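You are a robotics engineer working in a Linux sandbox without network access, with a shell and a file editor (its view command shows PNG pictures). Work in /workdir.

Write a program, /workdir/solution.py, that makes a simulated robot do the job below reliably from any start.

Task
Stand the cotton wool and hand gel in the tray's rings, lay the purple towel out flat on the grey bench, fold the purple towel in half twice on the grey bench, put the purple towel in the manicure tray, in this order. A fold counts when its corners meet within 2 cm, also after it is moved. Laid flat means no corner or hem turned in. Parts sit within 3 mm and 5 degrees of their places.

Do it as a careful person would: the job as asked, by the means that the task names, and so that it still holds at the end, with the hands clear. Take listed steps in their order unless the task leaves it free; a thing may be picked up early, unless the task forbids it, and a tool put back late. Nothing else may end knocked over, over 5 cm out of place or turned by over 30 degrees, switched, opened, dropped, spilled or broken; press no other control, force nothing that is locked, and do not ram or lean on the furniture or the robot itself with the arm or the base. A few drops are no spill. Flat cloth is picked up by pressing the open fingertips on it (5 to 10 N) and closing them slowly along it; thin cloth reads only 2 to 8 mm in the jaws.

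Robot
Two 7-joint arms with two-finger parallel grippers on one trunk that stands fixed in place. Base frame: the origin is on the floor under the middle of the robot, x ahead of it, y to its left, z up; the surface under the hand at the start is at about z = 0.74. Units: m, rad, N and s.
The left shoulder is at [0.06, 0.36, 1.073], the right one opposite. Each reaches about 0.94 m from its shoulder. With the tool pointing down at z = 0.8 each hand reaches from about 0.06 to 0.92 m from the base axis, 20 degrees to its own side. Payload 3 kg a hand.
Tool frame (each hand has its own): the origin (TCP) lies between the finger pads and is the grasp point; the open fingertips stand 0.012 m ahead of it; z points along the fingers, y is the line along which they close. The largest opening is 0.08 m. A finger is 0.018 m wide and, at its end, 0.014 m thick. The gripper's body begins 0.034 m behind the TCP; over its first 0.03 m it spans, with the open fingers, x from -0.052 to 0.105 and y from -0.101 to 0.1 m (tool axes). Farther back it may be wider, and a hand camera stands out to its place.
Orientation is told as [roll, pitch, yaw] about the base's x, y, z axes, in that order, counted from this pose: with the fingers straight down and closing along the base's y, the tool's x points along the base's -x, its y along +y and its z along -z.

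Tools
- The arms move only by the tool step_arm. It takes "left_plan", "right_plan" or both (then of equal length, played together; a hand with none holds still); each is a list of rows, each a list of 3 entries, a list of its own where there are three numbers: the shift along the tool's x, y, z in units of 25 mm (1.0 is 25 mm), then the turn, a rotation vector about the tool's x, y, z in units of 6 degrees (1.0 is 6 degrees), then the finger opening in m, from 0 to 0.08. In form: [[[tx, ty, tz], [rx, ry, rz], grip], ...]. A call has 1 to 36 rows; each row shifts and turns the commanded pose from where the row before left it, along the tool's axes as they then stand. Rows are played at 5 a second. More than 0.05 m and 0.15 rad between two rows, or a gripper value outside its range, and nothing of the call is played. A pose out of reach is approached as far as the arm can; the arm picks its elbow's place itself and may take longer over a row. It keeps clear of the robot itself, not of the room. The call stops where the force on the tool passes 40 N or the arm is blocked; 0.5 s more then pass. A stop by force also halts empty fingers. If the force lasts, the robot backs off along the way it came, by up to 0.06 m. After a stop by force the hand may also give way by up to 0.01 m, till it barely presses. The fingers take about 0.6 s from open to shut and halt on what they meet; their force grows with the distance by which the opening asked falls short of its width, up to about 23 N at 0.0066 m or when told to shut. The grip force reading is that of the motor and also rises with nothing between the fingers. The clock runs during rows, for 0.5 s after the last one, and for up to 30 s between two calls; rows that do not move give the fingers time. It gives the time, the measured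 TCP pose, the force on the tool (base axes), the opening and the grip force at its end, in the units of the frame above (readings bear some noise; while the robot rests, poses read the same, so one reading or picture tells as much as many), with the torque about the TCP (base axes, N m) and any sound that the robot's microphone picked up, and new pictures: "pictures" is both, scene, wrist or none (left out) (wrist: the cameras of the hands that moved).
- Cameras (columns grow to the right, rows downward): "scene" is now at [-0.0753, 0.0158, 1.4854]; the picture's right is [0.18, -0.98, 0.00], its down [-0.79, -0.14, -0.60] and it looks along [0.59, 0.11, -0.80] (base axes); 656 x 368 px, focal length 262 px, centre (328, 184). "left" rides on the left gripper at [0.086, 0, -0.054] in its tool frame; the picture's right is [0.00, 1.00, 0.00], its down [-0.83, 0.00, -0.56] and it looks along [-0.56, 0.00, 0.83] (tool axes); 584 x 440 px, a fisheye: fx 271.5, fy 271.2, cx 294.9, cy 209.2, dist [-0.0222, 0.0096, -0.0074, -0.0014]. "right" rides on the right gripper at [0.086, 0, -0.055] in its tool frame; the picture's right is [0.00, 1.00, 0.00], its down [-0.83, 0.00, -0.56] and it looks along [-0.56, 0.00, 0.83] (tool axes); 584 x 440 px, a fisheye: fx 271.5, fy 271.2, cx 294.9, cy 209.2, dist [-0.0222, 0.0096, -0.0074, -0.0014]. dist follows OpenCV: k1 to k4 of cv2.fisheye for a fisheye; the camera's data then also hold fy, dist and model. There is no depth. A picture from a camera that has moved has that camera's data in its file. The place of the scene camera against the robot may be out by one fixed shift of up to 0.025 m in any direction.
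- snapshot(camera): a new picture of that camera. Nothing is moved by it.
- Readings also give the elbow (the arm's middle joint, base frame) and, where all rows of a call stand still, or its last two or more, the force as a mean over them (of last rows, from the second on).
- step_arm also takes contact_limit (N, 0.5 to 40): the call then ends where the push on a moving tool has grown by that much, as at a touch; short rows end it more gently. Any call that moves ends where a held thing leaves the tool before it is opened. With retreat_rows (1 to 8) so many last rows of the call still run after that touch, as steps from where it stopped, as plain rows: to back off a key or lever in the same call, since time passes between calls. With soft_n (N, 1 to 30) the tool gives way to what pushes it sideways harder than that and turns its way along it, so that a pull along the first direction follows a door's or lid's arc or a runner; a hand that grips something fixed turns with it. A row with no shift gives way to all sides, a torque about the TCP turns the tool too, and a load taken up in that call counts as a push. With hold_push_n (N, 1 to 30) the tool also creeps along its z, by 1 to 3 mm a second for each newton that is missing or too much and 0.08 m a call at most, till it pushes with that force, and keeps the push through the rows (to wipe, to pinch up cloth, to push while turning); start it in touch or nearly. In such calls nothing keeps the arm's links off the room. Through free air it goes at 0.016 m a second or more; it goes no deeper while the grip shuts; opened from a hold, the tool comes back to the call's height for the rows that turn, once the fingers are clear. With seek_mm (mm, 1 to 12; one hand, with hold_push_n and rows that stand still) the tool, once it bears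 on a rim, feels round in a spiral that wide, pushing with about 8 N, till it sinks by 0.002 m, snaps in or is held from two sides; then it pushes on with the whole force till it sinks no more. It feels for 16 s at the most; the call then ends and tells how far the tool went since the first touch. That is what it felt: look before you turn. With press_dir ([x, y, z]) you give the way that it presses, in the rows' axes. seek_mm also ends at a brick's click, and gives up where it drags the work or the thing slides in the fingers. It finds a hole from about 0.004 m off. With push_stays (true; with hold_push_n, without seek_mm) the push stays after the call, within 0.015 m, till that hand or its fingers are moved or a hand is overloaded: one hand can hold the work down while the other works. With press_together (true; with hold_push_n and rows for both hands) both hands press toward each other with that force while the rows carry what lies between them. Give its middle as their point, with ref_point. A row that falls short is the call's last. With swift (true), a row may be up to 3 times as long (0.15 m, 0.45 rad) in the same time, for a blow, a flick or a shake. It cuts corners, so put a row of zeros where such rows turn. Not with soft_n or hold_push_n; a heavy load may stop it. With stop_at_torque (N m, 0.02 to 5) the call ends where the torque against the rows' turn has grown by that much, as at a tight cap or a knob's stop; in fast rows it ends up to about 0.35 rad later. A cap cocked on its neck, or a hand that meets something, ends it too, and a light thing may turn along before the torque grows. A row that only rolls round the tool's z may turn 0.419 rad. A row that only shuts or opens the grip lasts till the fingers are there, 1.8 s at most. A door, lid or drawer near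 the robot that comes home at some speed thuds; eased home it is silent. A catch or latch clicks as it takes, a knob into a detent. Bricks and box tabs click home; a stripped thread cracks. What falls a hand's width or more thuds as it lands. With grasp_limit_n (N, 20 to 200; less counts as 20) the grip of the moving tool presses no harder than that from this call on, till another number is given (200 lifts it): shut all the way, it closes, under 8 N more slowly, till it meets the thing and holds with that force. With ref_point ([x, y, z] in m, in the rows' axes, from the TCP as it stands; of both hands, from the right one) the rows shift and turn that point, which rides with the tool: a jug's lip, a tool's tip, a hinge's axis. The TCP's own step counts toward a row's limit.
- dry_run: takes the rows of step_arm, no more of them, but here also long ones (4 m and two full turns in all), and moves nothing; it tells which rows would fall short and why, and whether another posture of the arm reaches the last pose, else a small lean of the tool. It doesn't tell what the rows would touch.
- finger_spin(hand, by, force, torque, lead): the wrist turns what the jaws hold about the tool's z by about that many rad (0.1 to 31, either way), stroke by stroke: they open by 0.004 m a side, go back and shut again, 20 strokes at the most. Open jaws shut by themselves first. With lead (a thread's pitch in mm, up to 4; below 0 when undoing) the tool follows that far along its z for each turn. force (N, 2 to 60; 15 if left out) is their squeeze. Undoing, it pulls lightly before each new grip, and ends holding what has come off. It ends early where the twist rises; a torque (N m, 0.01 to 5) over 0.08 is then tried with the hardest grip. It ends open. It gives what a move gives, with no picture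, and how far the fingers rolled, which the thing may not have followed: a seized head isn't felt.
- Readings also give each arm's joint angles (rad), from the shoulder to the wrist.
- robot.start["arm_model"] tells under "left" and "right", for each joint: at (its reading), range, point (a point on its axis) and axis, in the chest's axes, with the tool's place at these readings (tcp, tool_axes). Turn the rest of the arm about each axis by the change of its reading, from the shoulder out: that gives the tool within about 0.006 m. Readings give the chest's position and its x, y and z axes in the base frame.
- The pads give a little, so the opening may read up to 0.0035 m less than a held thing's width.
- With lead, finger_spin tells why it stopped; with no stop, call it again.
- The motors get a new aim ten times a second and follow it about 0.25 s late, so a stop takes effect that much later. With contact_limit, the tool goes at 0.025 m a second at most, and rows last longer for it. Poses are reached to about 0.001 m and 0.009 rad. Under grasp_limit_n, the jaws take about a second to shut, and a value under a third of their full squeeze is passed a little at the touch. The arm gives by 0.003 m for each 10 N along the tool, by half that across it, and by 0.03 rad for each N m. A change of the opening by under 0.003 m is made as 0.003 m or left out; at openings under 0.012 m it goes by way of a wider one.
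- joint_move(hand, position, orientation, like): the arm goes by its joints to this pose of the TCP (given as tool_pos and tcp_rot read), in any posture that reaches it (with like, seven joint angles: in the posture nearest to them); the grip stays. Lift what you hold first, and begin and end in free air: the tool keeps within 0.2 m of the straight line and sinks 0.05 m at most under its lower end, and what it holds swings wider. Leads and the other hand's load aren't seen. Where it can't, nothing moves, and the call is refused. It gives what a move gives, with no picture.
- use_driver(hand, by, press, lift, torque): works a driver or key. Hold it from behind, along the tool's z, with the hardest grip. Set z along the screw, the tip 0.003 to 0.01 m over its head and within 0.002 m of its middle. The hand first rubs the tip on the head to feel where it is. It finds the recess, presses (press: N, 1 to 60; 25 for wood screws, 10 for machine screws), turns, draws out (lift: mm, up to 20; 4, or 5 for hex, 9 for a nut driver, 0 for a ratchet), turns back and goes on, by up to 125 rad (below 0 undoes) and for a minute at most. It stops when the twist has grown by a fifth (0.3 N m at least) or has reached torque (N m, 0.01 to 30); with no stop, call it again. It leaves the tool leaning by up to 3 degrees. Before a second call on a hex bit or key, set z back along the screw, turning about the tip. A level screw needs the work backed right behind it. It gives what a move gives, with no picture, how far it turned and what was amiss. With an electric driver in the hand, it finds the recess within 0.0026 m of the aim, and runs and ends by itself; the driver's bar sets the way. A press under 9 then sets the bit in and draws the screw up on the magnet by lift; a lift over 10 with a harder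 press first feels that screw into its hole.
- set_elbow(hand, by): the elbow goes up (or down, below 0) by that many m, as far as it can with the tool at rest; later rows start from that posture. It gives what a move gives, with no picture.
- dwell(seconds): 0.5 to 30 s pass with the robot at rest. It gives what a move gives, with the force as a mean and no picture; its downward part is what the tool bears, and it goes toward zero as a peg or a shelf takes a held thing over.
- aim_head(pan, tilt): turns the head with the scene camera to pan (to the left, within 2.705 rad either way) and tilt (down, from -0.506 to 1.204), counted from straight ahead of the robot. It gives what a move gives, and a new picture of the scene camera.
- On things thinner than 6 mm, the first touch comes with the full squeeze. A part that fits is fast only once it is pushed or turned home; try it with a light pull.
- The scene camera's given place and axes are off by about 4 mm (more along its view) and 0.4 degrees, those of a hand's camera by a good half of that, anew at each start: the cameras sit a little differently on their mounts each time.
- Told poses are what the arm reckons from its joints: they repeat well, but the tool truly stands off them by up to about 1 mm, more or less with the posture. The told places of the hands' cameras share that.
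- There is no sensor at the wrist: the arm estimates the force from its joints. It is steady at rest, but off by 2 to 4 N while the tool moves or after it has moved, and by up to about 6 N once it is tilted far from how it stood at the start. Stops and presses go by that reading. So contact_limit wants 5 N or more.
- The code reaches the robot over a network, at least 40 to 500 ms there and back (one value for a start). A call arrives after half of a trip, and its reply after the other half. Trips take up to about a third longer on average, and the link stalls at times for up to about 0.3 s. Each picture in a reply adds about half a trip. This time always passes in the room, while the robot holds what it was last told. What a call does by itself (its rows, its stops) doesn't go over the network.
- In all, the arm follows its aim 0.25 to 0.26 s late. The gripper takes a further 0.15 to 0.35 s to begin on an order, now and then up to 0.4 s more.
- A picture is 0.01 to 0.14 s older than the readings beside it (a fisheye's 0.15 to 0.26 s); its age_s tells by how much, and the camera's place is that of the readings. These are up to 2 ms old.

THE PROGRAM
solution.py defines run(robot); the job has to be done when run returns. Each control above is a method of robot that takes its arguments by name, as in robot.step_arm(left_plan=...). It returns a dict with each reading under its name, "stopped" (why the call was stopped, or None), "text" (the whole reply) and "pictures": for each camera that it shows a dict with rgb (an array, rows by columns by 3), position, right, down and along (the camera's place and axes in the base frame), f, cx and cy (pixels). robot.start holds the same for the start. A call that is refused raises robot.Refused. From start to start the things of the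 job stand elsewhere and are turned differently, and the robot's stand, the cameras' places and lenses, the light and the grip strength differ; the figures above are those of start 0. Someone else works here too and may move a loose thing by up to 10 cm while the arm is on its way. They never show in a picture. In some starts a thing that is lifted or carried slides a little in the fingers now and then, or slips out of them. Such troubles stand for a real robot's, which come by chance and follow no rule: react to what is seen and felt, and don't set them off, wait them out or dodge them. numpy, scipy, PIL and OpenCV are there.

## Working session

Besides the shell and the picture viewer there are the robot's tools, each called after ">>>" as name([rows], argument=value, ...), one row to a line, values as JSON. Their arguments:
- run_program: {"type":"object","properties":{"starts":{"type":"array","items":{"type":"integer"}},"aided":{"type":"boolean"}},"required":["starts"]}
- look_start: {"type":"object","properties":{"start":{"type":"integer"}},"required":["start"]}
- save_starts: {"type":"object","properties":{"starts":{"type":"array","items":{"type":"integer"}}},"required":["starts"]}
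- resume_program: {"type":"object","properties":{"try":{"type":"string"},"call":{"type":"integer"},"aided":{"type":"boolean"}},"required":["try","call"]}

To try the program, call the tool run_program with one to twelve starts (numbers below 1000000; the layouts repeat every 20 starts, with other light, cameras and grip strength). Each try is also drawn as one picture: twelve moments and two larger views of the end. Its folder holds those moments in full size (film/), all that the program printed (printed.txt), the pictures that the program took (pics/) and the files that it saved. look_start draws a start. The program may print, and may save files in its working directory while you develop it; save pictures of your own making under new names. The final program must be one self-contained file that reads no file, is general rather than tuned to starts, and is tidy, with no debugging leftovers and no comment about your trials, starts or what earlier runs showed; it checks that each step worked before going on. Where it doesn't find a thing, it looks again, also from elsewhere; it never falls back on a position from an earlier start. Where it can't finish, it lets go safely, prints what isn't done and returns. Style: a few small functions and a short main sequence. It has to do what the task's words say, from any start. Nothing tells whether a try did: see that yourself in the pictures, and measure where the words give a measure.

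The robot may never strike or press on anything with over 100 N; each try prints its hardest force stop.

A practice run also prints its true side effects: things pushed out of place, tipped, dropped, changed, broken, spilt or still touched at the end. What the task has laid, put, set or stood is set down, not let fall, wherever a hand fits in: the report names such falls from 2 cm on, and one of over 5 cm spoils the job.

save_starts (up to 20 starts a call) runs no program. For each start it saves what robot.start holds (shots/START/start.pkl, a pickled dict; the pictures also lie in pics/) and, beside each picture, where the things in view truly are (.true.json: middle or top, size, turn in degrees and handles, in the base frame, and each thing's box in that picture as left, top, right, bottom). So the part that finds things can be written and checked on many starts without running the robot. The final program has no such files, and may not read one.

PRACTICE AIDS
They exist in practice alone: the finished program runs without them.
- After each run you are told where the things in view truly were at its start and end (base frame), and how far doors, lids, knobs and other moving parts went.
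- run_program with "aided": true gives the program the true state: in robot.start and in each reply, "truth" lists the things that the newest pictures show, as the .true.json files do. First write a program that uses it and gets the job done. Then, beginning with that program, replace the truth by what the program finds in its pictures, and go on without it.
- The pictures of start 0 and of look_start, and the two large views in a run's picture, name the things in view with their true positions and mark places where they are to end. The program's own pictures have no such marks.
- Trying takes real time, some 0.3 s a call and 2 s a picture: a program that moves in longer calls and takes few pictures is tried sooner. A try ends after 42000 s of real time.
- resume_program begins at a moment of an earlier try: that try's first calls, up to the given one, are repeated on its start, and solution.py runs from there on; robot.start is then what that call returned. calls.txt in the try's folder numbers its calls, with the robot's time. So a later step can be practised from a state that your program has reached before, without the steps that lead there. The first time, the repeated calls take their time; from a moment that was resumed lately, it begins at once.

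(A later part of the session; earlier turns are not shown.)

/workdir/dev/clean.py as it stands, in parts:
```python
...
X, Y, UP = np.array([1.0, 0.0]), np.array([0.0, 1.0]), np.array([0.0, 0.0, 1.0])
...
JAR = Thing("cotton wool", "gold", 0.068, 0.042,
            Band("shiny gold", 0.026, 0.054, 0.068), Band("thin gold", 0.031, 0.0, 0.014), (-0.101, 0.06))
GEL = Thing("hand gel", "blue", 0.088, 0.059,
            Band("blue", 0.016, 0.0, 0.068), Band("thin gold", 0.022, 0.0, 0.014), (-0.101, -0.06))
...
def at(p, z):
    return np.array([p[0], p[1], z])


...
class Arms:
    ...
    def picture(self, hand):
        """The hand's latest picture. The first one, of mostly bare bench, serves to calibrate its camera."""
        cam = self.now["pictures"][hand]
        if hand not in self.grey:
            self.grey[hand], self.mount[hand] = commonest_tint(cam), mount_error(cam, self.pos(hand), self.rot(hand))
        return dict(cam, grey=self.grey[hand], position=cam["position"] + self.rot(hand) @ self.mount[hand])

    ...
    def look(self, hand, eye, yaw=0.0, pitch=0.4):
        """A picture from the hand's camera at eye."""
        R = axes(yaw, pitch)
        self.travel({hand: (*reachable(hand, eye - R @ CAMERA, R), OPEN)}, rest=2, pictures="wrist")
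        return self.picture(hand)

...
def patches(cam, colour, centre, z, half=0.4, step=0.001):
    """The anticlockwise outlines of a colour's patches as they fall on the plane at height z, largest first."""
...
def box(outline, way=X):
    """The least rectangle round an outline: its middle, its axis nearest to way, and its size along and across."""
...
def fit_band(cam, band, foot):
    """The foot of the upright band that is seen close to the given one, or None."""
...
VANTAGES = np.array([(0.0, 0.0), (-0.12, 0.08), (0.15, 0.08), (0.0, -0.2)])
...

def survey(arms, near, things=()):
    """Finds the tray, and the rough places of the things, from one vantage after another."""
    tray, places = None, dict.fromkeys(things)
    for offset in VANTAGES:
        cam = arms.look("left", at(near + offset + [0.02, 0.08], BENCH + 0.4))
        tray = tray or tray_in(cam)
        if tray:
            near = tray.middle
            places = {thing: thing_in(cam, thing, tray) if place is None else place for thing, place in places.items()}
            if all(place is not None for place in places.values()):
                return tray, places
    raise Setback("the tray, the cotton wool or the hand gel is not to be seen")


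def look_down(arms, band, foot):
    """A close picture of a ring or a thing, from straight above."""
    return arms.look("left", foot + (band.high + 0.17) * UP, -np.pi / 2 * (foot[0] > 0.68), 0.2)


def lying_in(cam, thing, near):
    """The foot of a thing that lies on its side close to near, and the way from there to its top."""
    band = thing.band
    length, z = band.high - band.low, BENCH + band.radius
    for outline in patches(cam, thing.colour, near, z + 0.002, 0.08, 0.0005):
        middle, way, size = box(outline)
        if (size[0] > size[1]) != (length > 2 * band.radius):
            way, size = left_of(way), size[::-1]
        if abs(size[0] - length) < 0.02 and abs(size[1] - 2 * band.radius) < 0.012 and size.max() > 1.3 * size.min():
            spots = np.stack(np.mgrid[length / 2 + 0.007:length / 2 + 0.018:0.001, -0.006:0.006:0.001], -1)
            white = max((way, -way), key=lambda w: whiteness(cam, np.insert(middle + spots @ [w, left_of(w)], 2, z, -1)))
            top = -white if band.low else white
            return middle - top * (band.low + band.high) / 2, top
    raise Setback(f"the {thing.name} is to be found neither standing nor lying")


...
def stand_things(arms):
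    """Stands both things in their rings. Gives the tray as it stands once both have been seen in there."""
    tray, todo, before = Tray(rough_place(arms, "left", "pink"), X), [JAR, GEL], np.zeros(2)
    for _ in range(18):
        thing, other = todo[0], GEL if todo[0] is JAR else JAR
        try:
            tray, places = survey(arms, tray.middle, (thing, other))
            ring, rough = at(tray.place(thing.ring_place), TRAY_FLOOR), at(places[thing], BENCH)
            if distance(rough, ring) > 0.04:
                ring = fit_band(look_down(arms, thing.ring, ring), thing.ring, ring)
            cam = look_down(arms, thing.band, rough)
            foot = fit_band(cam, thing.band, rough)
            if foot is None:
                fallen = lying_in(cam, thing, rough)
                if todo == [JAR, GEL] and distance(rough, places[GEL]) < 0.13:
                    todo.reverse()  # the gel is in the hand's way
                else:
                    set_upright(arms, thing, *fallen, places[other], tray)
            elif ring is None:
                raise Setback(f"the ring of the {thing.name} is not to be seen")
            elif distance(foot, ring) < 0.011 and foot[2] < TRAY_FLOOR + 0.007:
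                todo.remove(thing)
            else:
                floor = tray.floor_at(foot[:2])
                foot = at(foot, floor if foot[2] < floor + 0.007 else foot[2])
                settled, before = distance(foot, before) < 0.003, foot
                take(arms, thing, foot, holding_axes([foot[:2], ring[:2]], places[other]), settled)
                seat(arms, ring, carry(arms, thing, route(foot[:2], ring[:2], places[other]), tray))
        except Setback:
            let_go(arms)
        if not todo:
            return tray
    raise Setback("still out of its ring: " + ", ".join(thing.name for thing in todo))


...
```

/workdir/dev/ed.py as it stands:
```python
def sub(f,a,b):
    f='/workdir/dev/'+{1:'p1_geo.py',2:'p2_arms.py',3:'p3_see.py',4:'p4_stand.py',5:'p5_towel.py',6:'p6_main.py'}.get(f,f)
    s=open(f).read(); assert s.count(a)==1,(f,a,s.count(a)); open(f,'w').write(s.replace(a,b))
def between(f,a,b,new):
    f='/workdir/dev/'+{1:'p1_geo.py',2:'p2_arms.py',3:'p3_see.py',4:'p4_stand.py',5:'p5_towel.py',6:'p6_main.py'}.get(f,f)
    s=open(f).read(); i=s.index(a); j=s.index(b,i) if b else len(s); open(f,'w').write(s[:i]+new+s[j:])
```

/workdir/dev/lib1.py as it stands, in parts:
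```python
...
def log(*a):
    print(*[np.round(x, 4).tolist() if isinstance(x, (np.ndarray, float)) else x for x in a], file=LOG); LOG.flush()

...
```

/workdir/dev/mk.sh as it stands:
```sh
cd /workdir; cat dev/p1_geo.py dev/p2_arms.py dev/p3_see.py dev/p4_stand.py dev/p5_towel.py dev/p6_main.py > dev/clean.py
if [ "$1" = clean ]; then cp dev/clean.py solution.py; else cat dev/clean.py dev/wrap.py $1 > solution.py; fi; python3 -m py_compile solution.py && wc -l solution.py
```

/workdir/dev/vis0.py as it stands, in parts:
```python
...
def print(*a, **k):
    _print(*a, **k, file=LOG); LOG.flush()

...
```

View /workdir/dev/v.png

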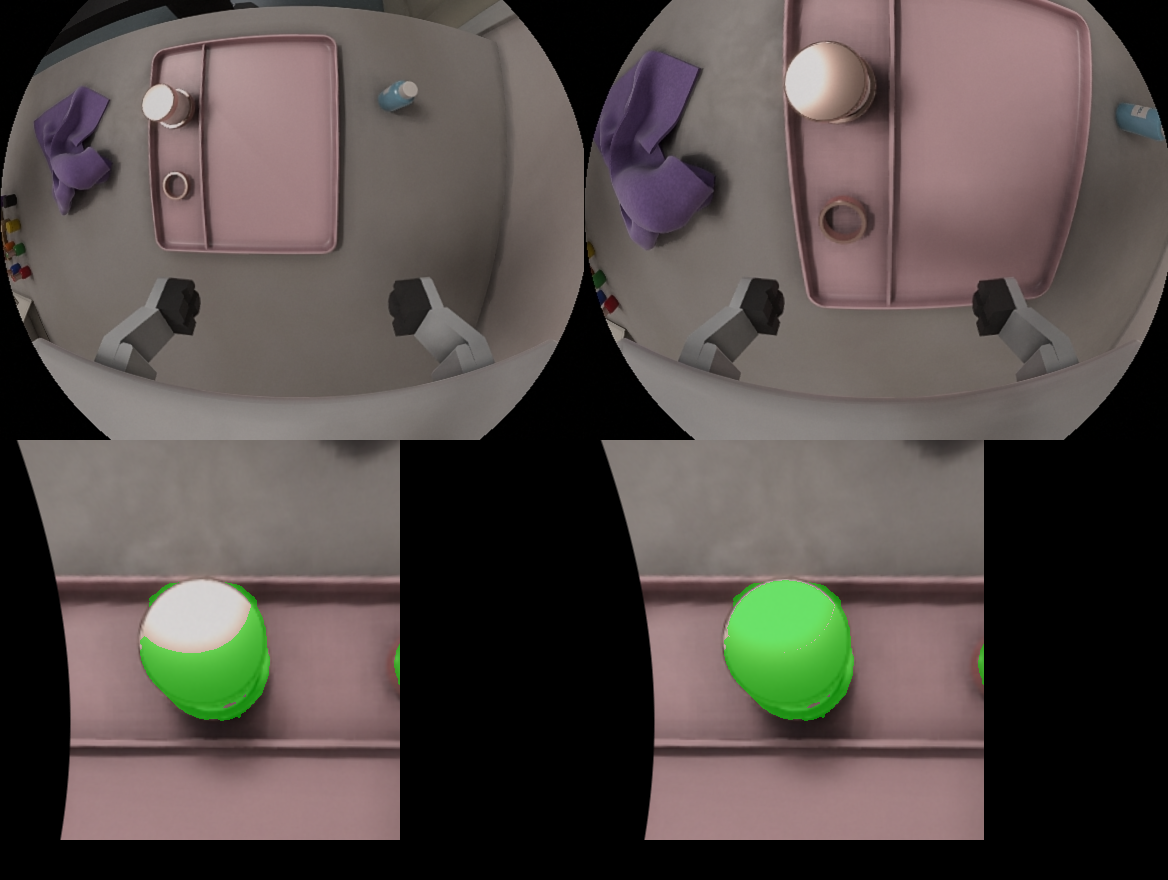

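```bash
cd /workdir && cat > /tmp/e.py <<'E'
exec(open('/workdir/dev/ed.py').read())
sub(4,'''def survey(arms, near, things=()):''','''def survey(arms, near, things=(), first=0):''')
sub(4,'''    for offset in VANTAGES:
''','''    for offset in np.roll(VANTAGES, -first, axis=0):
''')
between(4,'''def look_down(''','''def lying_in(''','''def look_down(arms, band, near):
    """The foot of a ring or a thing, as seen from straight above, or None if it isn't upright. Also the picture."""
    for _ in range(2):
        cam = arms.look("left", near + (band.high + 0.17) * UP, -np.pi / 2 * (near[0] > 0.68), 0.2)
        foot, seen = fit_band(cam, band, near), patches(cam, band.colour, near, near[2] + band.high, 0.08)
        if foot is not None or not seen:
            break
        near = at(box(seen[0])[0], near[2])
    return foot, cam


''')
sub(4,'''[JAR, GEL], np.zeros(2)
''','''[JAR, GEL], np.zeros(2)
    setbacks = 0
''')
sub(4,'survey(arms, tray.middle, (thing, other))','survey(arms, tray.middle, (thing, other), setbacks // 2)')
sub(4,'''                ring = fit_band(look_down(arms, thing.ring, ring), thing.ring, ring)
            cam = look_down(arms, thing.band, rough)
            foot = fit_band(cam, thing.band, rough)
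''','''                ring = look_down(arms, thing.ring, ring)[0]
            foot, cam = look_down(arms, thing.band, rough)
''')
sub(4,'''places[other]), tray))
        except Setback:
''','''places[other]), tray))
            setbacks = 0
        except Setback:
            setbacks += 1
''')
E
python3 /tmp/e.py && sh dev/mk.sh; cat dev/t23.py; cat > dev/t44.py <<'E'
# fold 2: where the carried corners land, against the near edge before
import sys,glob,re,numpy as np
def corners(l): return np.array(list(map(int,l.split('| ')[1].split(' rel')[0].split())))+np.array([[0,0]]+[list(map(int,x.split())) for x in l.split('rel ')[1].split(',')])
def rot(v,deg): a=np.radians(deg); return v@np.array([[np.cos(a),-np.sin(a)],[np.sin(a),np.cos(a)]])
for run in sys.argv[1:]:
  for d in sorted(glob.glob(f'/workdir/runs/{run}_*')):
    L=[l.strip() for l in open(d+'/log.txt')]; K1=K2=None; s=''
    for i,l in enumerate(L):
        if 'pinch o' in l or 'expect_cloth o' in l: o=l.split(' o ')[1]
        if 'fold_lengthwise open' in l: K1=corners(l); z1=l.split(' z ')[1].split(' d01')[0]
        if 'fold_across open' in l and K1 is not None:
            K2=corners(l); e=K1[2]-K1[1]; deg=np.degrees(np.arctan2(e[1],e[0])); A=rot(K1-K1[1],deg); B=rot(K2-K1[1],deg)
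            s='%s o %s y %4d z0 %2s | before c0 %2d c2 %d c3 %d | c0 %d c1 %d dc2 %d dc3 %d | c2-c1 %3d'%(d[-3:],o,K1[1,1],z1.split()[0],*A[[0,2,3],0],*B[:2,0],*(B-A)[2:,0],B[2,0]-B[1,0])
        if 'draw_in open' in l and s:
            s+=' | end '+re.search(r'd01.*MAX \d+',l).group()
    if s: print(s)
E
python3 dev/t44.py 029 030 031
```

```text
920 solution.py
exec(open('/workdir/dev/pk.py').read())
import glob,re,sys
print('start   o   st-c1 st-c0 | c3-c2 end-c2 | c2move | c1-end c0-end | err spread | across c3 c0 c1')
for d in sorted(sum([glob.glob(f'/workdir/runs/{r}_*') for r in sys.argv[1:]],[])):
    log=open(d+'/log.txt').read(); src=open(d+'/solution.py').read(); d=d.split('/')[-1]
    m=re.search(r'(\d+) \d+s lies_as True.*\n(?:.*STOP.*\n)?\d+ \d+s expect_cloth o (\d+)\n.*fold_across open.*\n(\d+) ',log)
    if not m: continue
    inset=float(re.search(r'@ along - (0\.\d+)\) \* along',src).group(1))
    for tag,A,T in arms_at(d,lambda t:t.split()[0] in (m.group(1),m.group(3))):
        K=np.array(tr(T,'purple towel')['own_corners'])[:,:2]
        if tag.split()[0]==m.group(1):
            hand=min(HANDS,key=lambda h:distance(A.pos(h),K.mean(0)))
            o=towel_in(A.picture(hand),K.mean(0),BENCH+0.007); K0=K
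            _,nc,fc,far=rectangle(o); al=unit(fc-nc); line=nc+0.092*left_of(al)
            ahead,aside=((o-line)@w for w in (al,left_of(al))); start=line+(ahead[np.abs(aside)<0.01].min()+0.04)*al; end=line+((far-line)@al-inset)*al
        else:
            a=lambda v:round(v@al*1000); c=lambda v:round(v@left_of(al)*1000)
            print(d[:3],d[-3:],'%4s'%m.group(2),'%4d %4d | %4d %4d | %4d | %4d %4d | %4d %4d | %3d %3d %3d'%(a(start-K0[1]),a(start-K0[0]),a(K0[3]-K0[2]),a(end-K0[2]),a(K[2]-K0[2]),a(K[1]-end),a(K[0]-end),a(K[0]+K[1]-K[2]-K[3])/2,a(K[0]-K[1]),c(K[3]-K[2]),c(K[0]-K[2]),c(K[1]-K[2])))
220 o 84 y    8 z0 10 | before c0 12 c2 433 c3 433 | c0 435 c1 424 dc2 -4 dc3 -4 | c2-c1   4 | end d01 15 d23 2 d03 10 d12 5 MAX 15
221 o 113 y    2 z0  9 | before c0  7 c2 433 c3 435 | c0 434 c1 421 dc2 -4 dc3 -4 | c2-c1   6 | end d01 9 d23 5 d03 7 d12 5 MAX 12
222 o 80 y  -55 z0 19 | before c0  9 c2 435 c3 434 | c0 434 c1 421 dc2 -6 dc3 -5 | c2-c1   7 | end d01 11 d23 3 d03 7 d12 7 MAX 11
223 o 73 y   99 z0 13 | before c0 12 c2 433 c3 437 | c0 437 c1 428 dc2 -7 dc3 -7 | c2-c1  -2 | end d01 12 d23 3 d03 4 d12 8 MAX 12
224 o 74 y   17 z0 16 | before c0  8 c2 433 c3 435 | c0 440 c1 425 dc2 -4 dc3 -4 | c2-c1   3 | end d01 13 d23 2 d03 9 d12 3 MAX 13
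225 o 81 y   26 z0 17 | before c0  8 c2 433 c3 433 | c0 438 c1 423 dc2 -5 dc3 -4 | c2-c1   5 | end d01 11 d23 1 d03 7 d12 3 MAX 11
226 o 85 y  -81 z0 13 | before c0 11 c2 435 c3 433 | c0 438 c1 424 dc2 -1 dc3 -1 | c2-c1   8 | end d01 19 d23 3 d03 7 d12 10 MAX 19
227 o 74 y   39 z0 13 | before c0 11 c2 435 c3 436 | c0 434 c1 423 dc2 -6 dc3 -5 | c2-c1   5 | end d01 12 d23 1 d03 4 d12 6 MAX 12
236 o 72 y   31 z0 12 | before c0  8 c2 435 c3 436 | c0 438 c1 426 dc2 -8 dc3 -8 | c2-c1   0 | end d01 14 d23 1 d03 5 d12 8 MAX 14
237 o 81 y   -2 z0 15 | before c0 10 c2 434 c3 437 | c0 436 c1 423 dc2 -9 dc3 -9 | c2-c1   1 | end d01 12 d23 4 d03 6 d12 6 MAX 12
238 o 75 y   47 z0 13 | before c0  9 c2 435 c3 434 | c0 438 c1 425 dc2 -8 dc3 -6 | c2-c1   2 | end d01 14 d23 1 d03 10 d12 6 MAX 14
239 o 81 y   21 z0 14 | before c0 13 c2 432 c3 430 | c0 439 c1 423 dc2 -2 dc3 -2 | c2-c1   5 | end d01 22 d23 5 d03 7 d12 17 MAX 22
240 o 68 y    8 z0 11 | before c0 11 c2 436 c3 442 | c0 447 c1 437 dc2 -6 dc3 -5 | c2-c1  -7 | end d01 14 d23 4 d03 11 d12 3 MAX 14
241 o 68 y   38 z0  8 | before c0 13 c2 434 c3 436 | c0 435 c1 421 dc2 -6 dc3 -6 | c2-c1   5 | end d01 17 d23 2 d03 7 d12 10 MAX 17
242 o 81 y  -78 z0 17 | before c0 14 c2 433 c3 442 | c0 435 c1 419 dc2 -3 dc3 -4 | c2-c1   9 | end d01 13 d23 5 d03 5 d12 13 MAX 15
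243 o 68 y   92 z0 18 | before c0  9 c2 433 c3 436 | c0 441 c1 427 dc2 -7 dc3 -7 | c2-c1  -1 | end d01 13 d23 1 d03 15 d12 4 MAX 15
244 o 72 y   17 z0 17 | before c0 12 c2 437 c3 439 | c0 440 c1 427 dc2 -5 dc3 -4 | c2-c1   4 | end d01 13 d23 1 d03 5 d12 8 MAX 13
245 o 66 y   -3 z0 16 | before c0 13 c2 433 c3 437 | c0 442 c1 432 dc2 -4 dc3 -3 | c2-c1  -3 | end d01 11 d23 5 d03 6 d12 4 MAX 11
246 o 77 y -101 z0  9 | before c0  9 c2 433 c3 436 | c0 441 c1 426 dc2 -7 dc3 -8 | c2-c1   0 | end d01 16 d23 2 d03 13 d12 9 MAX 16
247 o 72 y   41 z0 18 | before c0 13 c2 430 c3 429 | c0 433 c1 426 dc2 -4 dc3 -4 | c2-c1   0 | end d01 16 d23 2 d03 6 d12 7 MAX 16
248 o 70 y   51 z0 16 | before c0 12 c2 429 c3 436 | c0 432 c1 424 dc2 -4 dc3 -3 | c2-c1   0 | end d01 13 d23 2 d03 9 d12 9 MAX 13
249 o 70 y   38 z0 19 | before c0 11 c2 434 c3 435 | c0 441 c1 427 dc2 -4 dc3 -4 | c2-c1   3 | end d01 14 d23 1 d03 6 d12 7 MAX 14
250 o 82 y    6 z0 15 | before c0 11 c2 432 c3 437 | c0 443 c1 433 dc2 -6 dc3 -7 | c2-c1  -8 | end d01 8 d23 2 d03 17 d12 10 MAX 17
251 o 74 y   15 z0 14 | before c0 13 c2 435 c3 442 | c0 445 c1 436 dc2 -7 dc3 -6 | c2-c1  -8 | end d01 12 d23 11 d03 5 d12 6 MAX 14
252 o 71 y   22 z0 16 | before c0 10 c2 433 c3 436 | c0 437 c1 427 dc2 -8 dc3 -9 | c2-c1  -3 | end d01 15 d23 3 d03 12 d12 12 MAX 15
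253 o 66 y  -77 z0  9 | before c0  9 c2 434 c3 436 | c0 436 c1 421 dc2 -7 dc3 -6 | c2-c1   4 | end d01 14 d23 1 d03 4 d12 14 MAX 14
254 o 70 y  121 z0 12 | before c0 12 c2 430 c3 440 | c0 419 c1 412 dc2 -5 dc3 -5 | c2-c1  12 | end d01 8 d23 8 d03 17 d12 24 MAX 24
255 o 68 y   68 z0 19 | before c0 14 c2 430 c3 436 | c0 441 c1 436 dc2 -5 dc3 -6 | c2-c1 -11 | end d01 4 d23 3 d03 12 d12 7 MAX 12
256 o 85 y   37 z0 15 | before c0 13 c2 433 c3 440 | c0 442 c1 433 dc2 -5 dc3 -5 | c2-c1  -6 | end d01 7 d23 7 d03 12 d12 8 MAX 15
258 o 85 y   45 z0 20 | before c0 16 c2 431 c3 431 | c0 431 c1 420 dc2 -1 dc3 -2 | c2-c1   9 | end d01 19 d23 1 d03 9 d12 9 MAX 19
259 o 83 y   -2 z0 14 | before c0 13 c2 433 c3 438 | c0 434 c1 432 dc2 -4 dc3 -5 | c2-c1  -3 | end d01 12 d23 6 d03 3 d12 7 MAX 12
260 o 70 y   20 z0 12 | before c0 18 c2 431 c3 429 | c0 423 c1 422 dc2 -2 dc3 -2 | c2-c1   6 | end d01 6 d23 5 d03 9 d12 20 MAX 20
261 o 67 y   28 z0 17 | before c0 11 c2 432 c3 436 | c0 443 c1 430 dc2 -3 dc3 -2 | c2-c1  -2 | end d01 8 d23 2 d03 16 d12 10 MAX 17
262 o 81 y  -79 z0 17 | before c0 11 c2 435 c3 440 | c0 437 c1 425 dc2 -8 dc3 -8 | c2-c1   1 | end d01 12 d23 1 d03 7 d12 6 MAX 12
263 o 73 y   96 z0 11 | before c0 13 c2 434 c3 441 | c0 443 c1 438 dc2 -11 dc3 -11 | c2-c1 -15 | end d01 6 d23 0 d03 13 d12 8 MAX 13
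```

```bash
cd /workdir && cat dev/t32.py; python3 dev/t32.py 031_start254:-5,-4,-1 031_start260:-5,-4,-1 031_start263:-5,-4,-1
```

```text
# top views of the towel at each look, with true corners
exec(open('/workdir/dev/pk.py').read())
import sys
ims=[]
for a in sys.argv[1:]:
  d,ks=a.split(':'); S=[]
  for tag,A,T in arms_at(d,lambda t:t.split()[1]=='look_at_towel'):
    t=tr(T,'purple towel'); c=np.array(t['centre']); h=min(A.now['pictures'],key=lambda h:distance(A.now['pictures'][h]['position'],c))
    S.append((tag,A.picture(h),t))
  for k in map(int,ks.split(',')):
    tag,cam,t=S[k]; c=np.array(t['centre']); K=np.array(t['own_corners'])
    g=np.stack(np.mgrid[0.17:-0.17:-0.001,-0.25:0.25:0.001],-1)[...,::-1]+c[:2]
    u,v=np.float32(project(cam,np.insert(g,2,0.746,-1))); im=cv2.remap(cam['rgb'],u,v,cv2.INTER_CUBIC)
    m=np.median(im[150:190,200:300,2]); im=np.uint8(np.clip((im*(150/m)-40)*1.5,0,255))
    for i,p in enumerate(K): cv2.circle(im,(int((p[0]-c[0]+.25)*1000),int((c[1]+.17-p[1])*1000)),2,[(255,0,0),(0,255,0),(255,255,0),(0,255,255)][i],-1)
    cv2.putText(im,d[-3:]+' '+tag.split()[0],(2,14),0,.5,(255,0,0)); ims.append(im)
save(ims,cols=3,scale=1)Traceback (most recent call last):
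  File "/workdir/dev/t32.py", line 11, in <module>
    tag,cam,t=S[k]; c=np.array(t['centre']); K=np.array(t['own_corners'])
              ~^^^
IndexError: list index out of range
```

```bash
cd /workdir && python3 dev/t32.py 031_start254:-3,-2,-1 031_start260:-3,-2,-1 031_start263:-3,-2,-1
```

```text
(no output)
```

View /workdir/dev/v.png

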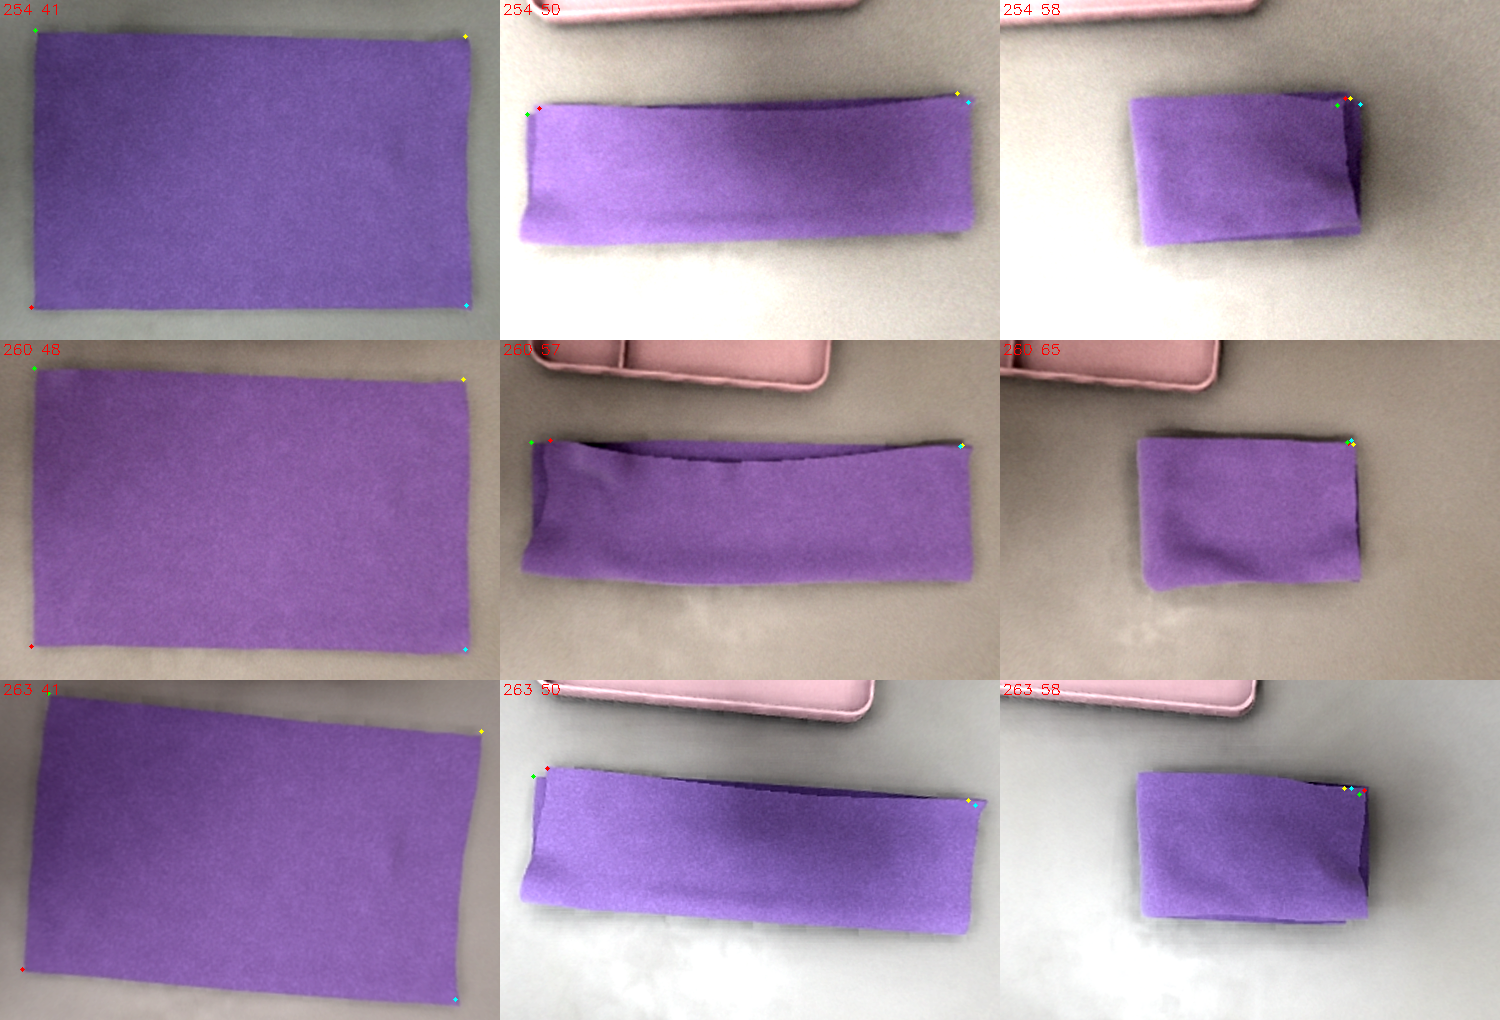

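```bash
cd /workdir && cat > dev/t45.py <<'E'
# what a shift of the top half would have done to the spread of the corners
import sys,glob,re,numpy as np
def corners(l): return np.array([[0,0]]+[list(map(int,x.split())) for x in l.split('rel ')[1].split(',')],float)
def rot(v,deg): a=np.radians(deg); return v@np.array([[np.cos(a),-np.sin(a)],[np.sin(a),np.cos(a)]])
F,E,N=[],[],[]
for run in sys.argv[1:]:
  for d in sorted(glob.glob(f'/workdir/runs/{run}_*')):
    L=[l.strip() for l in open(d+'/log.txt')]
    f=[i for i,l in enumerate(L) if 'fold_across open' in l]; s=[l for l in L if 'look_at_stack' in l and 'deg' in l]
    if not f or not s: continue
    deg=lambda l:int(re.search(r'deg (-?\d+)',l).group(1))
    F.append(rot(corners(L[f[-1]]),deg(s[0]))); E.append(rot(corners(L[-1]),deg(s[-1]))); N.append(d[-3:])
F,E=np.array(F),np.array(E)
for name,A in (('fold2',F),('end',E)):
    print(name,'mean',np.round(A[:,1:].mean(0).ravel()),'sd',np.round(A[:,1:].std(0).ravel(),1))
def spread(A,dx,dy):
    A=A.copy(); A[:,:2]+=[dx,dy]; D=np.linalg.norm(A[:,:,None]-A[:,None],axis=3); return D.max((1,2)),D[:,[0,2,0,1],[1,3,3,2]].max(1)
for dx in (-2,0,2,4):
  for dy in (-2,0,2):
    o=''
    for A in (F,E):
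        for m in spread(A,dx,dy): o+=' | %.1f p90 %.0f max %.0f soft %.3f'%(m.mean(),np.percentile(m,90),m.max(),np.mean(1/(1+np.exp((20-m)/1.2))))
    print(dx,dy,o)
print('change by the draw'); 
for n,f,e in zip(N,F,E): print(n,np.round((f-f[2])[[0,1,3]].ravel()).astype(int),np.round(((e-e[2])-(f-f[2]))[[0,1,3]].ravel()).astype(int))
E
python3 dev/t45.py 029 030 031
```

```text
fold2 mean [-11.  -0. -10.  -0.  -7.  -2.] sd [3.6 5.2 5.8 4.7 5.6 4.6]
end mean [-11.   3.  -7.   0.  -6.  -1.] sd [2.9 5.7 6.6 4.7 5.7 5. ]
-2 -2  | 14.3 p90 18 max 25 soft 0.080 | 13.2 p90 16 max 21 soft 0.035 | 14.8 p90 20 max 26 soft 0.117 | 14.5 p90 20 max 26 soft 0.112
-2 0  | 14.4 p90 18 max 24 soft 0.081 | 13.2 p90 16 max 19 soft 0.028 | 14.9 p90 20 max 26 soft 0.114 | 14.6 p90 20 max 26 soft 0.112
-2 2  | 14.6 p90 18 max 24 soft 0.087 | 13.4 p90 16 max 19 soft 0.029 | 15.1 p90 20 max 26 soft 0.117 | 14.8 p90 20 max 26 soft 0.115
0 -2  | 14.8 p90 19 max 23 soft 0.105 | 13.2 p90 16 max 20 soft 0.029 | 15.0 p90 20 max 24 soft 0.106 | 14.7 p90 20 max 24 soft 0.103
0 0  | 14.8 p90 19 max 22 soft 0.109 | 13.3 p90 16 max 19 soft 0.022 | 15.0 p90 20 max 24 soft 0.107 | 14.7 p90 20 max 24 soft 0.104
0 2  | 15.1 p90 20 max 22 soft 0.123 | 13.6 p90 16 max 19 soft 0.025 | 15.2 p90 20 max 24 soft 0.114 | 14.9 p90 20 max 24 soft 0.110
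2 -2  | 15.5 p90 20 max 22 soft 0.155 | 13.6 p90 16 max 19 soft 0.031 | 15.4 p90 19 max 22 soft 0.107 | 14.9 p90 19 max 22 soft 0.099
2 0  | 15.5 p90 20 max 22 soft 0.162 | 13.7 p90 17 max 19 soft 0.028 | 15.4 p90 19 max 22 soft 0.112 | 14.9 p90 19 max 22 soft 0.102
2 2  | 15.7 p90 20 max 22 soft 0.182 | 14.1 p90 17 max 19 soft 0.033 | 15.5 p90 20 max 22 soft 0.126 | 15.1 p90 19 max 22 soft 0.113
4 -2  | 16.5 p90 22 max 24 soft 0.226 | 14.3 p90 18 max 21 soft 0.052 | 15.9 p90 20 max 22 soft 0.140 | 15.2 p90 20 max 22 soft 0.112
4 0  | 16.5 p90 22 max 24 soft 0.232 | 14.4 p90 18 max 20 soft 0.054 | 15.9 p90 20 max 22 soft 0.146 | 15.3 p90 20 max 22 soft 0.119
4 2  | 16.7 p90 22 max 24 soft 0.255 | 14.7 p90 18 max 20 soft 0.067 | 16.1 p90 20 max 22 soft 0.165 | 15.4 p90 20 max 22 soft 0.133
change by the draw
220 [ 8 -8 -4 -1  1 -2] [ 1 -1 -1  0  0  0]
221 [ 5  0 -7  1  2  0] [ 7  0 10  3  3  2]
222 [ 5 -1 -8 -2 -1 -2] [ 1 -3  2 -3  0 -1]
223 [11 -4  2 -3  4 -4] [ -7   2 -10   4  -4   1]
224 [12 -3 -3 -2  3 -1] [-2 -2  0  0 -1  0]
225 [10  1 -5  1  1  1] [-2 -1  2  1 -1  0]
226 [ 5 -5 -9  3 -2 -2] [ 1 -2  0  2  2 -1]
227 [ 5 -2 -6 -1  2 -1] [ 0  0  0  3 -1  0]
236 [13  5  0  4  1  2] [-6 -1 -8  1  0 -1]
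237 [11  1 -2 -1  3 -4] [-5  0 -4  4 -1  0]
238 [11 -1 -2  2  1  1] [-2  0 -2  3 -2  0]
239 [10 -4 -5  8 -1 -4] [-6  0 -7  4 -2  0]
240 [18  8  7 -2  7  0] [-6  0 -5 -1 -3  0]
241 [ 8 -1 -6  3  2  2] [-1 -2 -3  3 -1  0]
242 [  6  -6 -10 -15   9  -4] [ 1  0  4  3 -4  2]
243 [15  1  1 -5  3 -1] [-1  1 -1  9 -4  1]
244 [ 9 -1 -4 -1  3  0] [-5  0 -4  3 -3  1]
245 [14 -1  4 -3  6 -6] [-6 -1 -7  1 -3  1]
246 [16  7  1  7  2  4] [-3 -3 -4  2 -3 -2]
247 [ 7 -4  0  5 -1 -1] [-1 -2 -4  2  2 -1]
248 [ 8  7  0  0  8 -4] [-4 -1 -9  3 -6  1]
249 [11  1 -3  1  1  0] [-4 -2 -4  1  0  0]
250 [18  2  8  3  4 -2] [-1  0  1  2 -3  0]
251 [18  0  9 -6  9 -5] [-4 -3 -7  0  1  0]
252 [14  7  3  5  2  4] [-2 -1 -6  8 -3 -1]
253 [10  8 -4 10  4  2] [-8 -4 -7 -1 -4 -1]
254 [ -5   0 -13  -7   9  -8] [-11   1 -11   5 -11   0]
255 [17  3 12  0  5 -3] [-7  2 -6  4 -4  0]
256 [15  5  6  3  8 -4] [-1  1  1  2 -1  0]
258 [  2 -10  -9   1   0  -1] [2 0 2 5 1 0]
259 [ 6 -4  4 -2  4 -6] [ -2   0 -11   4  -4   0]
260 [-5  1 -6  2 -2  4] [ -9  -2 -14   0  -3  -1]
261 [15 10  3  6  5  0] [ 0 -1  4  3 -3 -1]
262 [10 -2 -2 -1  5  1] [-3 -3 -4 -2 -4  0]
263 [20 -2 15 -6  7  0] [-7  2 -8  3 -7  0]
```

```bash
cd /workdir && cat dev/x0.py dev/x4.py | cut -c1-220; cat dev/t30.py | head -30; python3 dev/t30.py 029 | cut -c1-200
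```

```text
TRAYS = np.array([[0.489, 0.246], [0.558, 0.272], [0.559, 0.149], [0.504, 0.308], [0.477, 0.251], [0.454, 0.253], [0.557, 0.162], [0.534, 0.255], [0.497, 0.242], [0.438, 0.243], [0.464, 0.257], [0.438, 0.243], [0.466, 0.
def _layout(robot):
    c = next(t for t in robot.start["truth"] if t["name"] == "manicure tray" and "centre" in t)["centre"][:2]
    return int(np.argmin(np.linalg.norm(TRAYS - c, axis=1)))
def _K(): return np.array(_true("purple towel")["own_corners"])
def _rel(way):
    K = _K(); d = K[[3, 0, 1], :2] - K[2, :2]
    return "a %s c %s M %d" % (_mm(d @ way), _mm(d @ left_of(way)), 1000 * np.linalg.norm(K[:, None, :2] - K[None, :, :2], axis=2).max())
def stand_things(arms): return survey(arms, rough_place(arms, "left", "pink"))[0]
VARS = [(.028, .760, .01), (.034, .759, .01), (.028, .760, 0.0), (.022, .759, .01)]
def draw_in(arms, crease, way, tray, outward):
    margin, z, aside = VARS[_layout(arms.robot) % 4]
    well, yaw = tray.place(WELL_PLACE), -np.pi / 2 - tray.way[0]
    R, mid, r0 = jaws_along(way, yaw), crease + (margin + .04) * way + aside * left_of(way), _rel(way)
    arms.travel({"left": (at(mid, z + .04), R, OPEN)})
    arms.move({"left": [(at(mid, z),)]}, speed=0.05); f0 = arms.now["left_wrist_force"][2]
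    arms.play({"left": [(at(mid, z), R, o * (o > .0141)) for o in [*np.linspace(OPEN, .008, 10)[1:], .008, .008]]})
    f1 = arms.now["left_wrist_force"][2]
    arms.play({"left": [(at(mid, z + d), R, 0) for d in (.0015, .003, .003)]})
    o, r1 = arms.opening("left"), _rel(way)
    def pose(s, z, grip=None): return *reachable("left", at(well + s * outward + aside * left_of(outward), z), jaws_along(outward, yaw), outward), grip
    start = (arms.pos("left")[:2] - well) @ outward
    way_in = [(start - 0.008, 0.8), (start - 0.03, 0.825), (0.1, 0.82), (0.02, 0.815), (-0.04, 0.8), (-0.025, 0.78), (-0.02, 0.769)]
    arms.move({"left": [pose(*mark) for mark in way_in]}, speed=0.07, ease=2)
    r2, f2 = _rel(outward), arms.now["left_wrist_force"][2]
    arms.play({"left": [pose(-0.011 - opening / 2, 0.769, opening) for opening in [*np.linspace(0.018, OPEN, 9)[1:], OPEN, OPEN]]})
    arms.move({"left": [pose(-0.053, 0.81), pose(-0.05, 0.9)]}, speed=0.08)
    _log("TRIAL m%d z%d s%d o%.1f f%.0f %.0f %.0f" % (margin * 1000, z * 1000, aside * 1000, o * 1000, f0, f1, f2), r0, ">", r1, ">", r2, ">", _rel(outward))
draw_in = _watch("draw_in", draw_in)
# shifts of the corners in the draw, in the stack's own frame
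import sys,glob,re,numpy as np
for run in sys.argv[1:]:
  for d in sorted(glob.glob(f'/workdir/runs/{run}_*')):
    L=[l.strip() for l in open(d+'/log.txt')]; K=deg=o=size=None
    def corners(l): return np.array([[0,0]]+[list(map(int,x.split())) for x in l.split('rel ')[1].split(',')])
    def fr(K,deg):
        a=np.radians(deg); r=(K[[2,3,1]]-K[0])@np.array([[np.cos(a),-np.sin(a)],[np.sin(a),np.cos(a)]]); return r
    for i,l in enumerate(L):
        if ('slide_stack' in l or 'fold_across' in l) and 'rel' in l: K=corners(l)
        if 'look_at_stack' in l and 'deg' in l: deg=int(re.search(r'deg (-?\d+)',l).group(1)); size=l.split('size ')[1]
        m=re.search(r'(pinch|expect_cloth) o (\d+)$',l)
        if m: o=m.group(2)
        if 'draw_in' in l and 'rel' in l:
            n=next((x for x in L[i:] if 'look_at_stack' in x and 'deg' in x),None); d2=int(re.search(r'deg (-?\d+)',n).group(1))-4 if n else deg
            a,b=fr(K,deg),fr(corners(l),d2)
            print(d[-3:],'o',o,size,'before',np.round(a[:,0]).astype(int),'shift',np.round((b-a)[:,0]).astype(int),'across',np.round((b-a)[:,1]).astype(int),re.search(r'MAX \d+',l).group(),n.split('size ')[1] if n else '')
        if 'draw_in' in l and 'SETBACK' in l: print(d[-3:],'o',o,l[:80])
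220 o 84 239 146 before [ -7  -7 -13] shift [-2 -1 -1] across [-1 -1  0] MAX 15 249 146
221 o 113 249 143 before [ -5  -3 -14] shift [-7 -4  5] across [-2  1  0] MAX 12 231 146
222 o 80 245 143 before [ -4  -6 -12] shift [-2 -1  0] across [ 1  0 -1] MAX 11 256 145
223 o 73 39 draw_in SETBACK stopped in row 6 (left hand): the held thing left the tool; t
223 o 73 251 145 before [-12  -7 -11] shift [ 7  3 -2] across [-2  0  0] MAX 12 254 149
224 o 74 39 draw_in SETBACK stopped in row 4 (left hand): the held thing left the tool; t
224 o 74 249 147 before [-12  -9 -16] shift [2 1 2] across [ 1  1 -2] MAX 13 255 145
225 o 81 248 144 before [-10  -9 -14] shift [2 1 3] across [0 0 1] MAX 11 231 154
226 o 85 246 147 before [ -5  -6 -17] shift [-2  0  2] across [ 1  0 -1] MAX 19 256 149
227 o 74 252 146 before [ -5  -2 -12] shift [-1 -2  0] across [0 0 1] MAX 12 256 146
236 o 72 255 146 before [-13 -11 -13] shift [ 7  6 -1] across [1 1 0] MAX 14 252 148
237 o 81 253 145 before [-11  -8 -14] shift [5 4 2] across [-1  0  1] MAX 12 231 152
238 o 75 249 145 before [-10 -11 -14] shift [1 0 0] across [-1 -1  1] MAX 14 253 147
239 o 81 252 151 before [-10 -11 -16] shift [ 6  4 -1] across [0 0 1] MAX 22 257 155
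```

```bash
cd /workdir && grep -h TRIAL runs/029_*/log.txt | cut -c1-200
```

```text
TRIAL m28 z760 s10 o19.3 f13 22 27 a 0 7 -6 c -2 -10 -2 M 15 > a 0 7 -7 c -1 -8 -2 M 15 > a 1 10 -2 c -2 -9 -2 M 13 > a 1 9 -5 c -2 -9 -1 M 15
TRIAL m34 z759 s10 o23.0 f12 16 25 a 2 5 -9 c -1 0 3 M 14 > a 2 5 -10 c 0 0 2 M 15 > a 3 8 -2 c 1 1 3 M 10 > a 5 12 3 c 2 2 4 M 12
TRIAL m28 z760 s0 o17.9 f12 18 23 a -2 4 -8 c -2 -2 -3 M 12 > a -2 4 -10 c -2 -1 -3 M 14 > a -1 6 -4 c -2 -2 -3 M 9 > a -1 6 -6 c -3 -3 -5 M 11
TRIAL m22 z759 s10 o16.4 f12 18 18 a 5 11 0 c -3 -3 -2 M 11 > a 5 10 -3 c -3 -2 -2 M 12 > a 1 5 -5 c -3 0 1 M 10 > a 0 4 -8 c -3 -2 1 M 12
TRIAL m28 z760 s10 o18.6 f9 16 20 a 3 11 -4 c -1 -4 0 M 15 > a 2 10 -5 c -1 -3 -1 M 15 > a 3 11 -1 c -1 -4 -2 M 12 > a 2 10 -3 c -1 -5 -2 M 13
TRIAL m34 z759 s10 o18.3 f15 22 26 a 1 10 -4 c 1 0 1 M 14 > a 0 8 -5 c 1 2 0 M 13 > a -1 7 -3 c 1 0 0 M 10 > a 0 8 -3 c 1 0 2 M 11
TRIAL m28 z760 s0 o17.5 f10 15 16 a -2 4 -13 c -2 -6 7 M 21 > a -3 3 -14 c -2 -5 6 M 19 > a 0 6 -8 c -3 -7 6 M 19 > a 0 6 -9 c -3 -7 5 M 19
TRIAL m22 z759 s10 o17.5 f13 18 24 a 2 5 -7 c -1 -2 0 M 12 > a 2 6 -8 c -1 -2 -1 M 13 > a 2 6 -4 c -2 -2 2 M 10 > a 1 5 -6 c -1 -2 2 M 12
TRIAL m28 z760 s10 o17.9 f12 16 21 a 2 13 0 c 1 5 5 M 13 > a 1 12 -2 c 1 6 4 M 14 > a 0 6 -7 c 1 4 5 M 13 > a 1 6 -8 c 1 4 4 M 14
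TRIAL m34 z759 s10 o19.4 f11 16 30 a 3 11 -3 c -5 1 0 M 14 > a 3 10 -6 c -4 2 0 M 16 > a 1 5 -6 c -3 2 2 M 10 > a 2 6 -6 c -4 1 3 M 12
TRIAL m28 z760 s0 o21.0 f10 17 15 a 0 10 -3 c 1 -1 2 M 14 > a 1 11 -3 c 1 0 2 M 14 > a -1 9 -3 c 1 -1 6 M 13 > a -1 9 -4 c 1 -1 5 M 14
TRIAL m22 z759 s10 o22.6 f14 18 19 a -1 10 -6 c -4 -3 10 M 20 > a -2 9 -8 c -4 -3 8 M 20 > a -3 4 -9 c -4 -4 14 M 21 > a -4 4 -11 c -4 -4 13 M 22
```

```bash
cd /workdir && python3 dev/t32.py 029_start220:-3,-2,-1 029_start239:-3,-2,-1 030_start247:-3,-2,-1 031_start258:-3,-2,-1; grep -h "lay_flat open\|fold_lengthwise open" runs/029_start{220,226,239}/log.txt runs/030_start247/log.txt runs/031_start258/log.txt | cut -c1-160
```

```text
12 34s lay_flat open 1.00 top 17 z 5 3 3 15 d01 277 d23 271 d03 433 d12 433 MAX 512 | 322 -264 rel -3 277, 430 278, 433 7
21 56s fold_lengthwise open 0.52 top 22 z 10 4 3 22 d01 14 d23 6 d03 421 d12 433 MAX 434 | 332 2 rel -13 6, 420 14, 421 8
12 36s lay_flat open 1.00 top 13 z 3 7 3 9 d01 278 d23 269 d03 436 d12 434 MAX 519 | 304 -351 rel 2 278, 436 282, 436 13
21 58s fold_lengthwise open 0.52 top 21 z 13 7 3 21 d01 13 d23 8 d03 421 d12 435 MAX 435 | 316 -86 rel -12 5, 423 21, 421 13
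12 37s lay_flat open 0.93 top 12 z 3 3 3 6 d01 274 d23 269 d03 375 d12 368 MAX 463 | 367 -246 rel 14 274, 382 263, 375 -6
22 66s lay_flat open 1.00 top 12 z 3 3 3 3 d01 278 d23 269 d03 438 d12 429 MAX 514 | 302 -250 rel 11 278, 440 266, 438 -3
31 88s fold_lengthwise open 0.52 top 23 z 14 3 3 23 d01 14 d23 11 d03 417 d12 432 MAX 432 | 323 15 rel -13 6, 419 3, 417 -8
41 95s lay_flat open 1.00 top 12 z 3 5 3 12 d01 278 d23 263 d03 433 d12 429 MAX 513 | 302 -229 rel 25 277, 453 242, 433 -21
50 117s fold_lengthwise open 0.51 top 20 z 18 6 3 19 d01 14 d23 3 d03 416 d12 430 MAX 430 | 338 35 rel -13 6, 417 -16, 416 -19
40 103s lay_flat open 1.00 top 12 z 3 4 3 12 d01 277 d23 262 d03 434 d12 428 MAX 514 | 302 -222 rel 22 277, 450 249, 434 -13
49 126s fold_lengthwise open 0.52 top 21 z 20 4 3 20 d01 16 d23 4 d03 415 d12 431 MAX 431 | 336 40 rel -16 5, 415 -6, 415 -10
```

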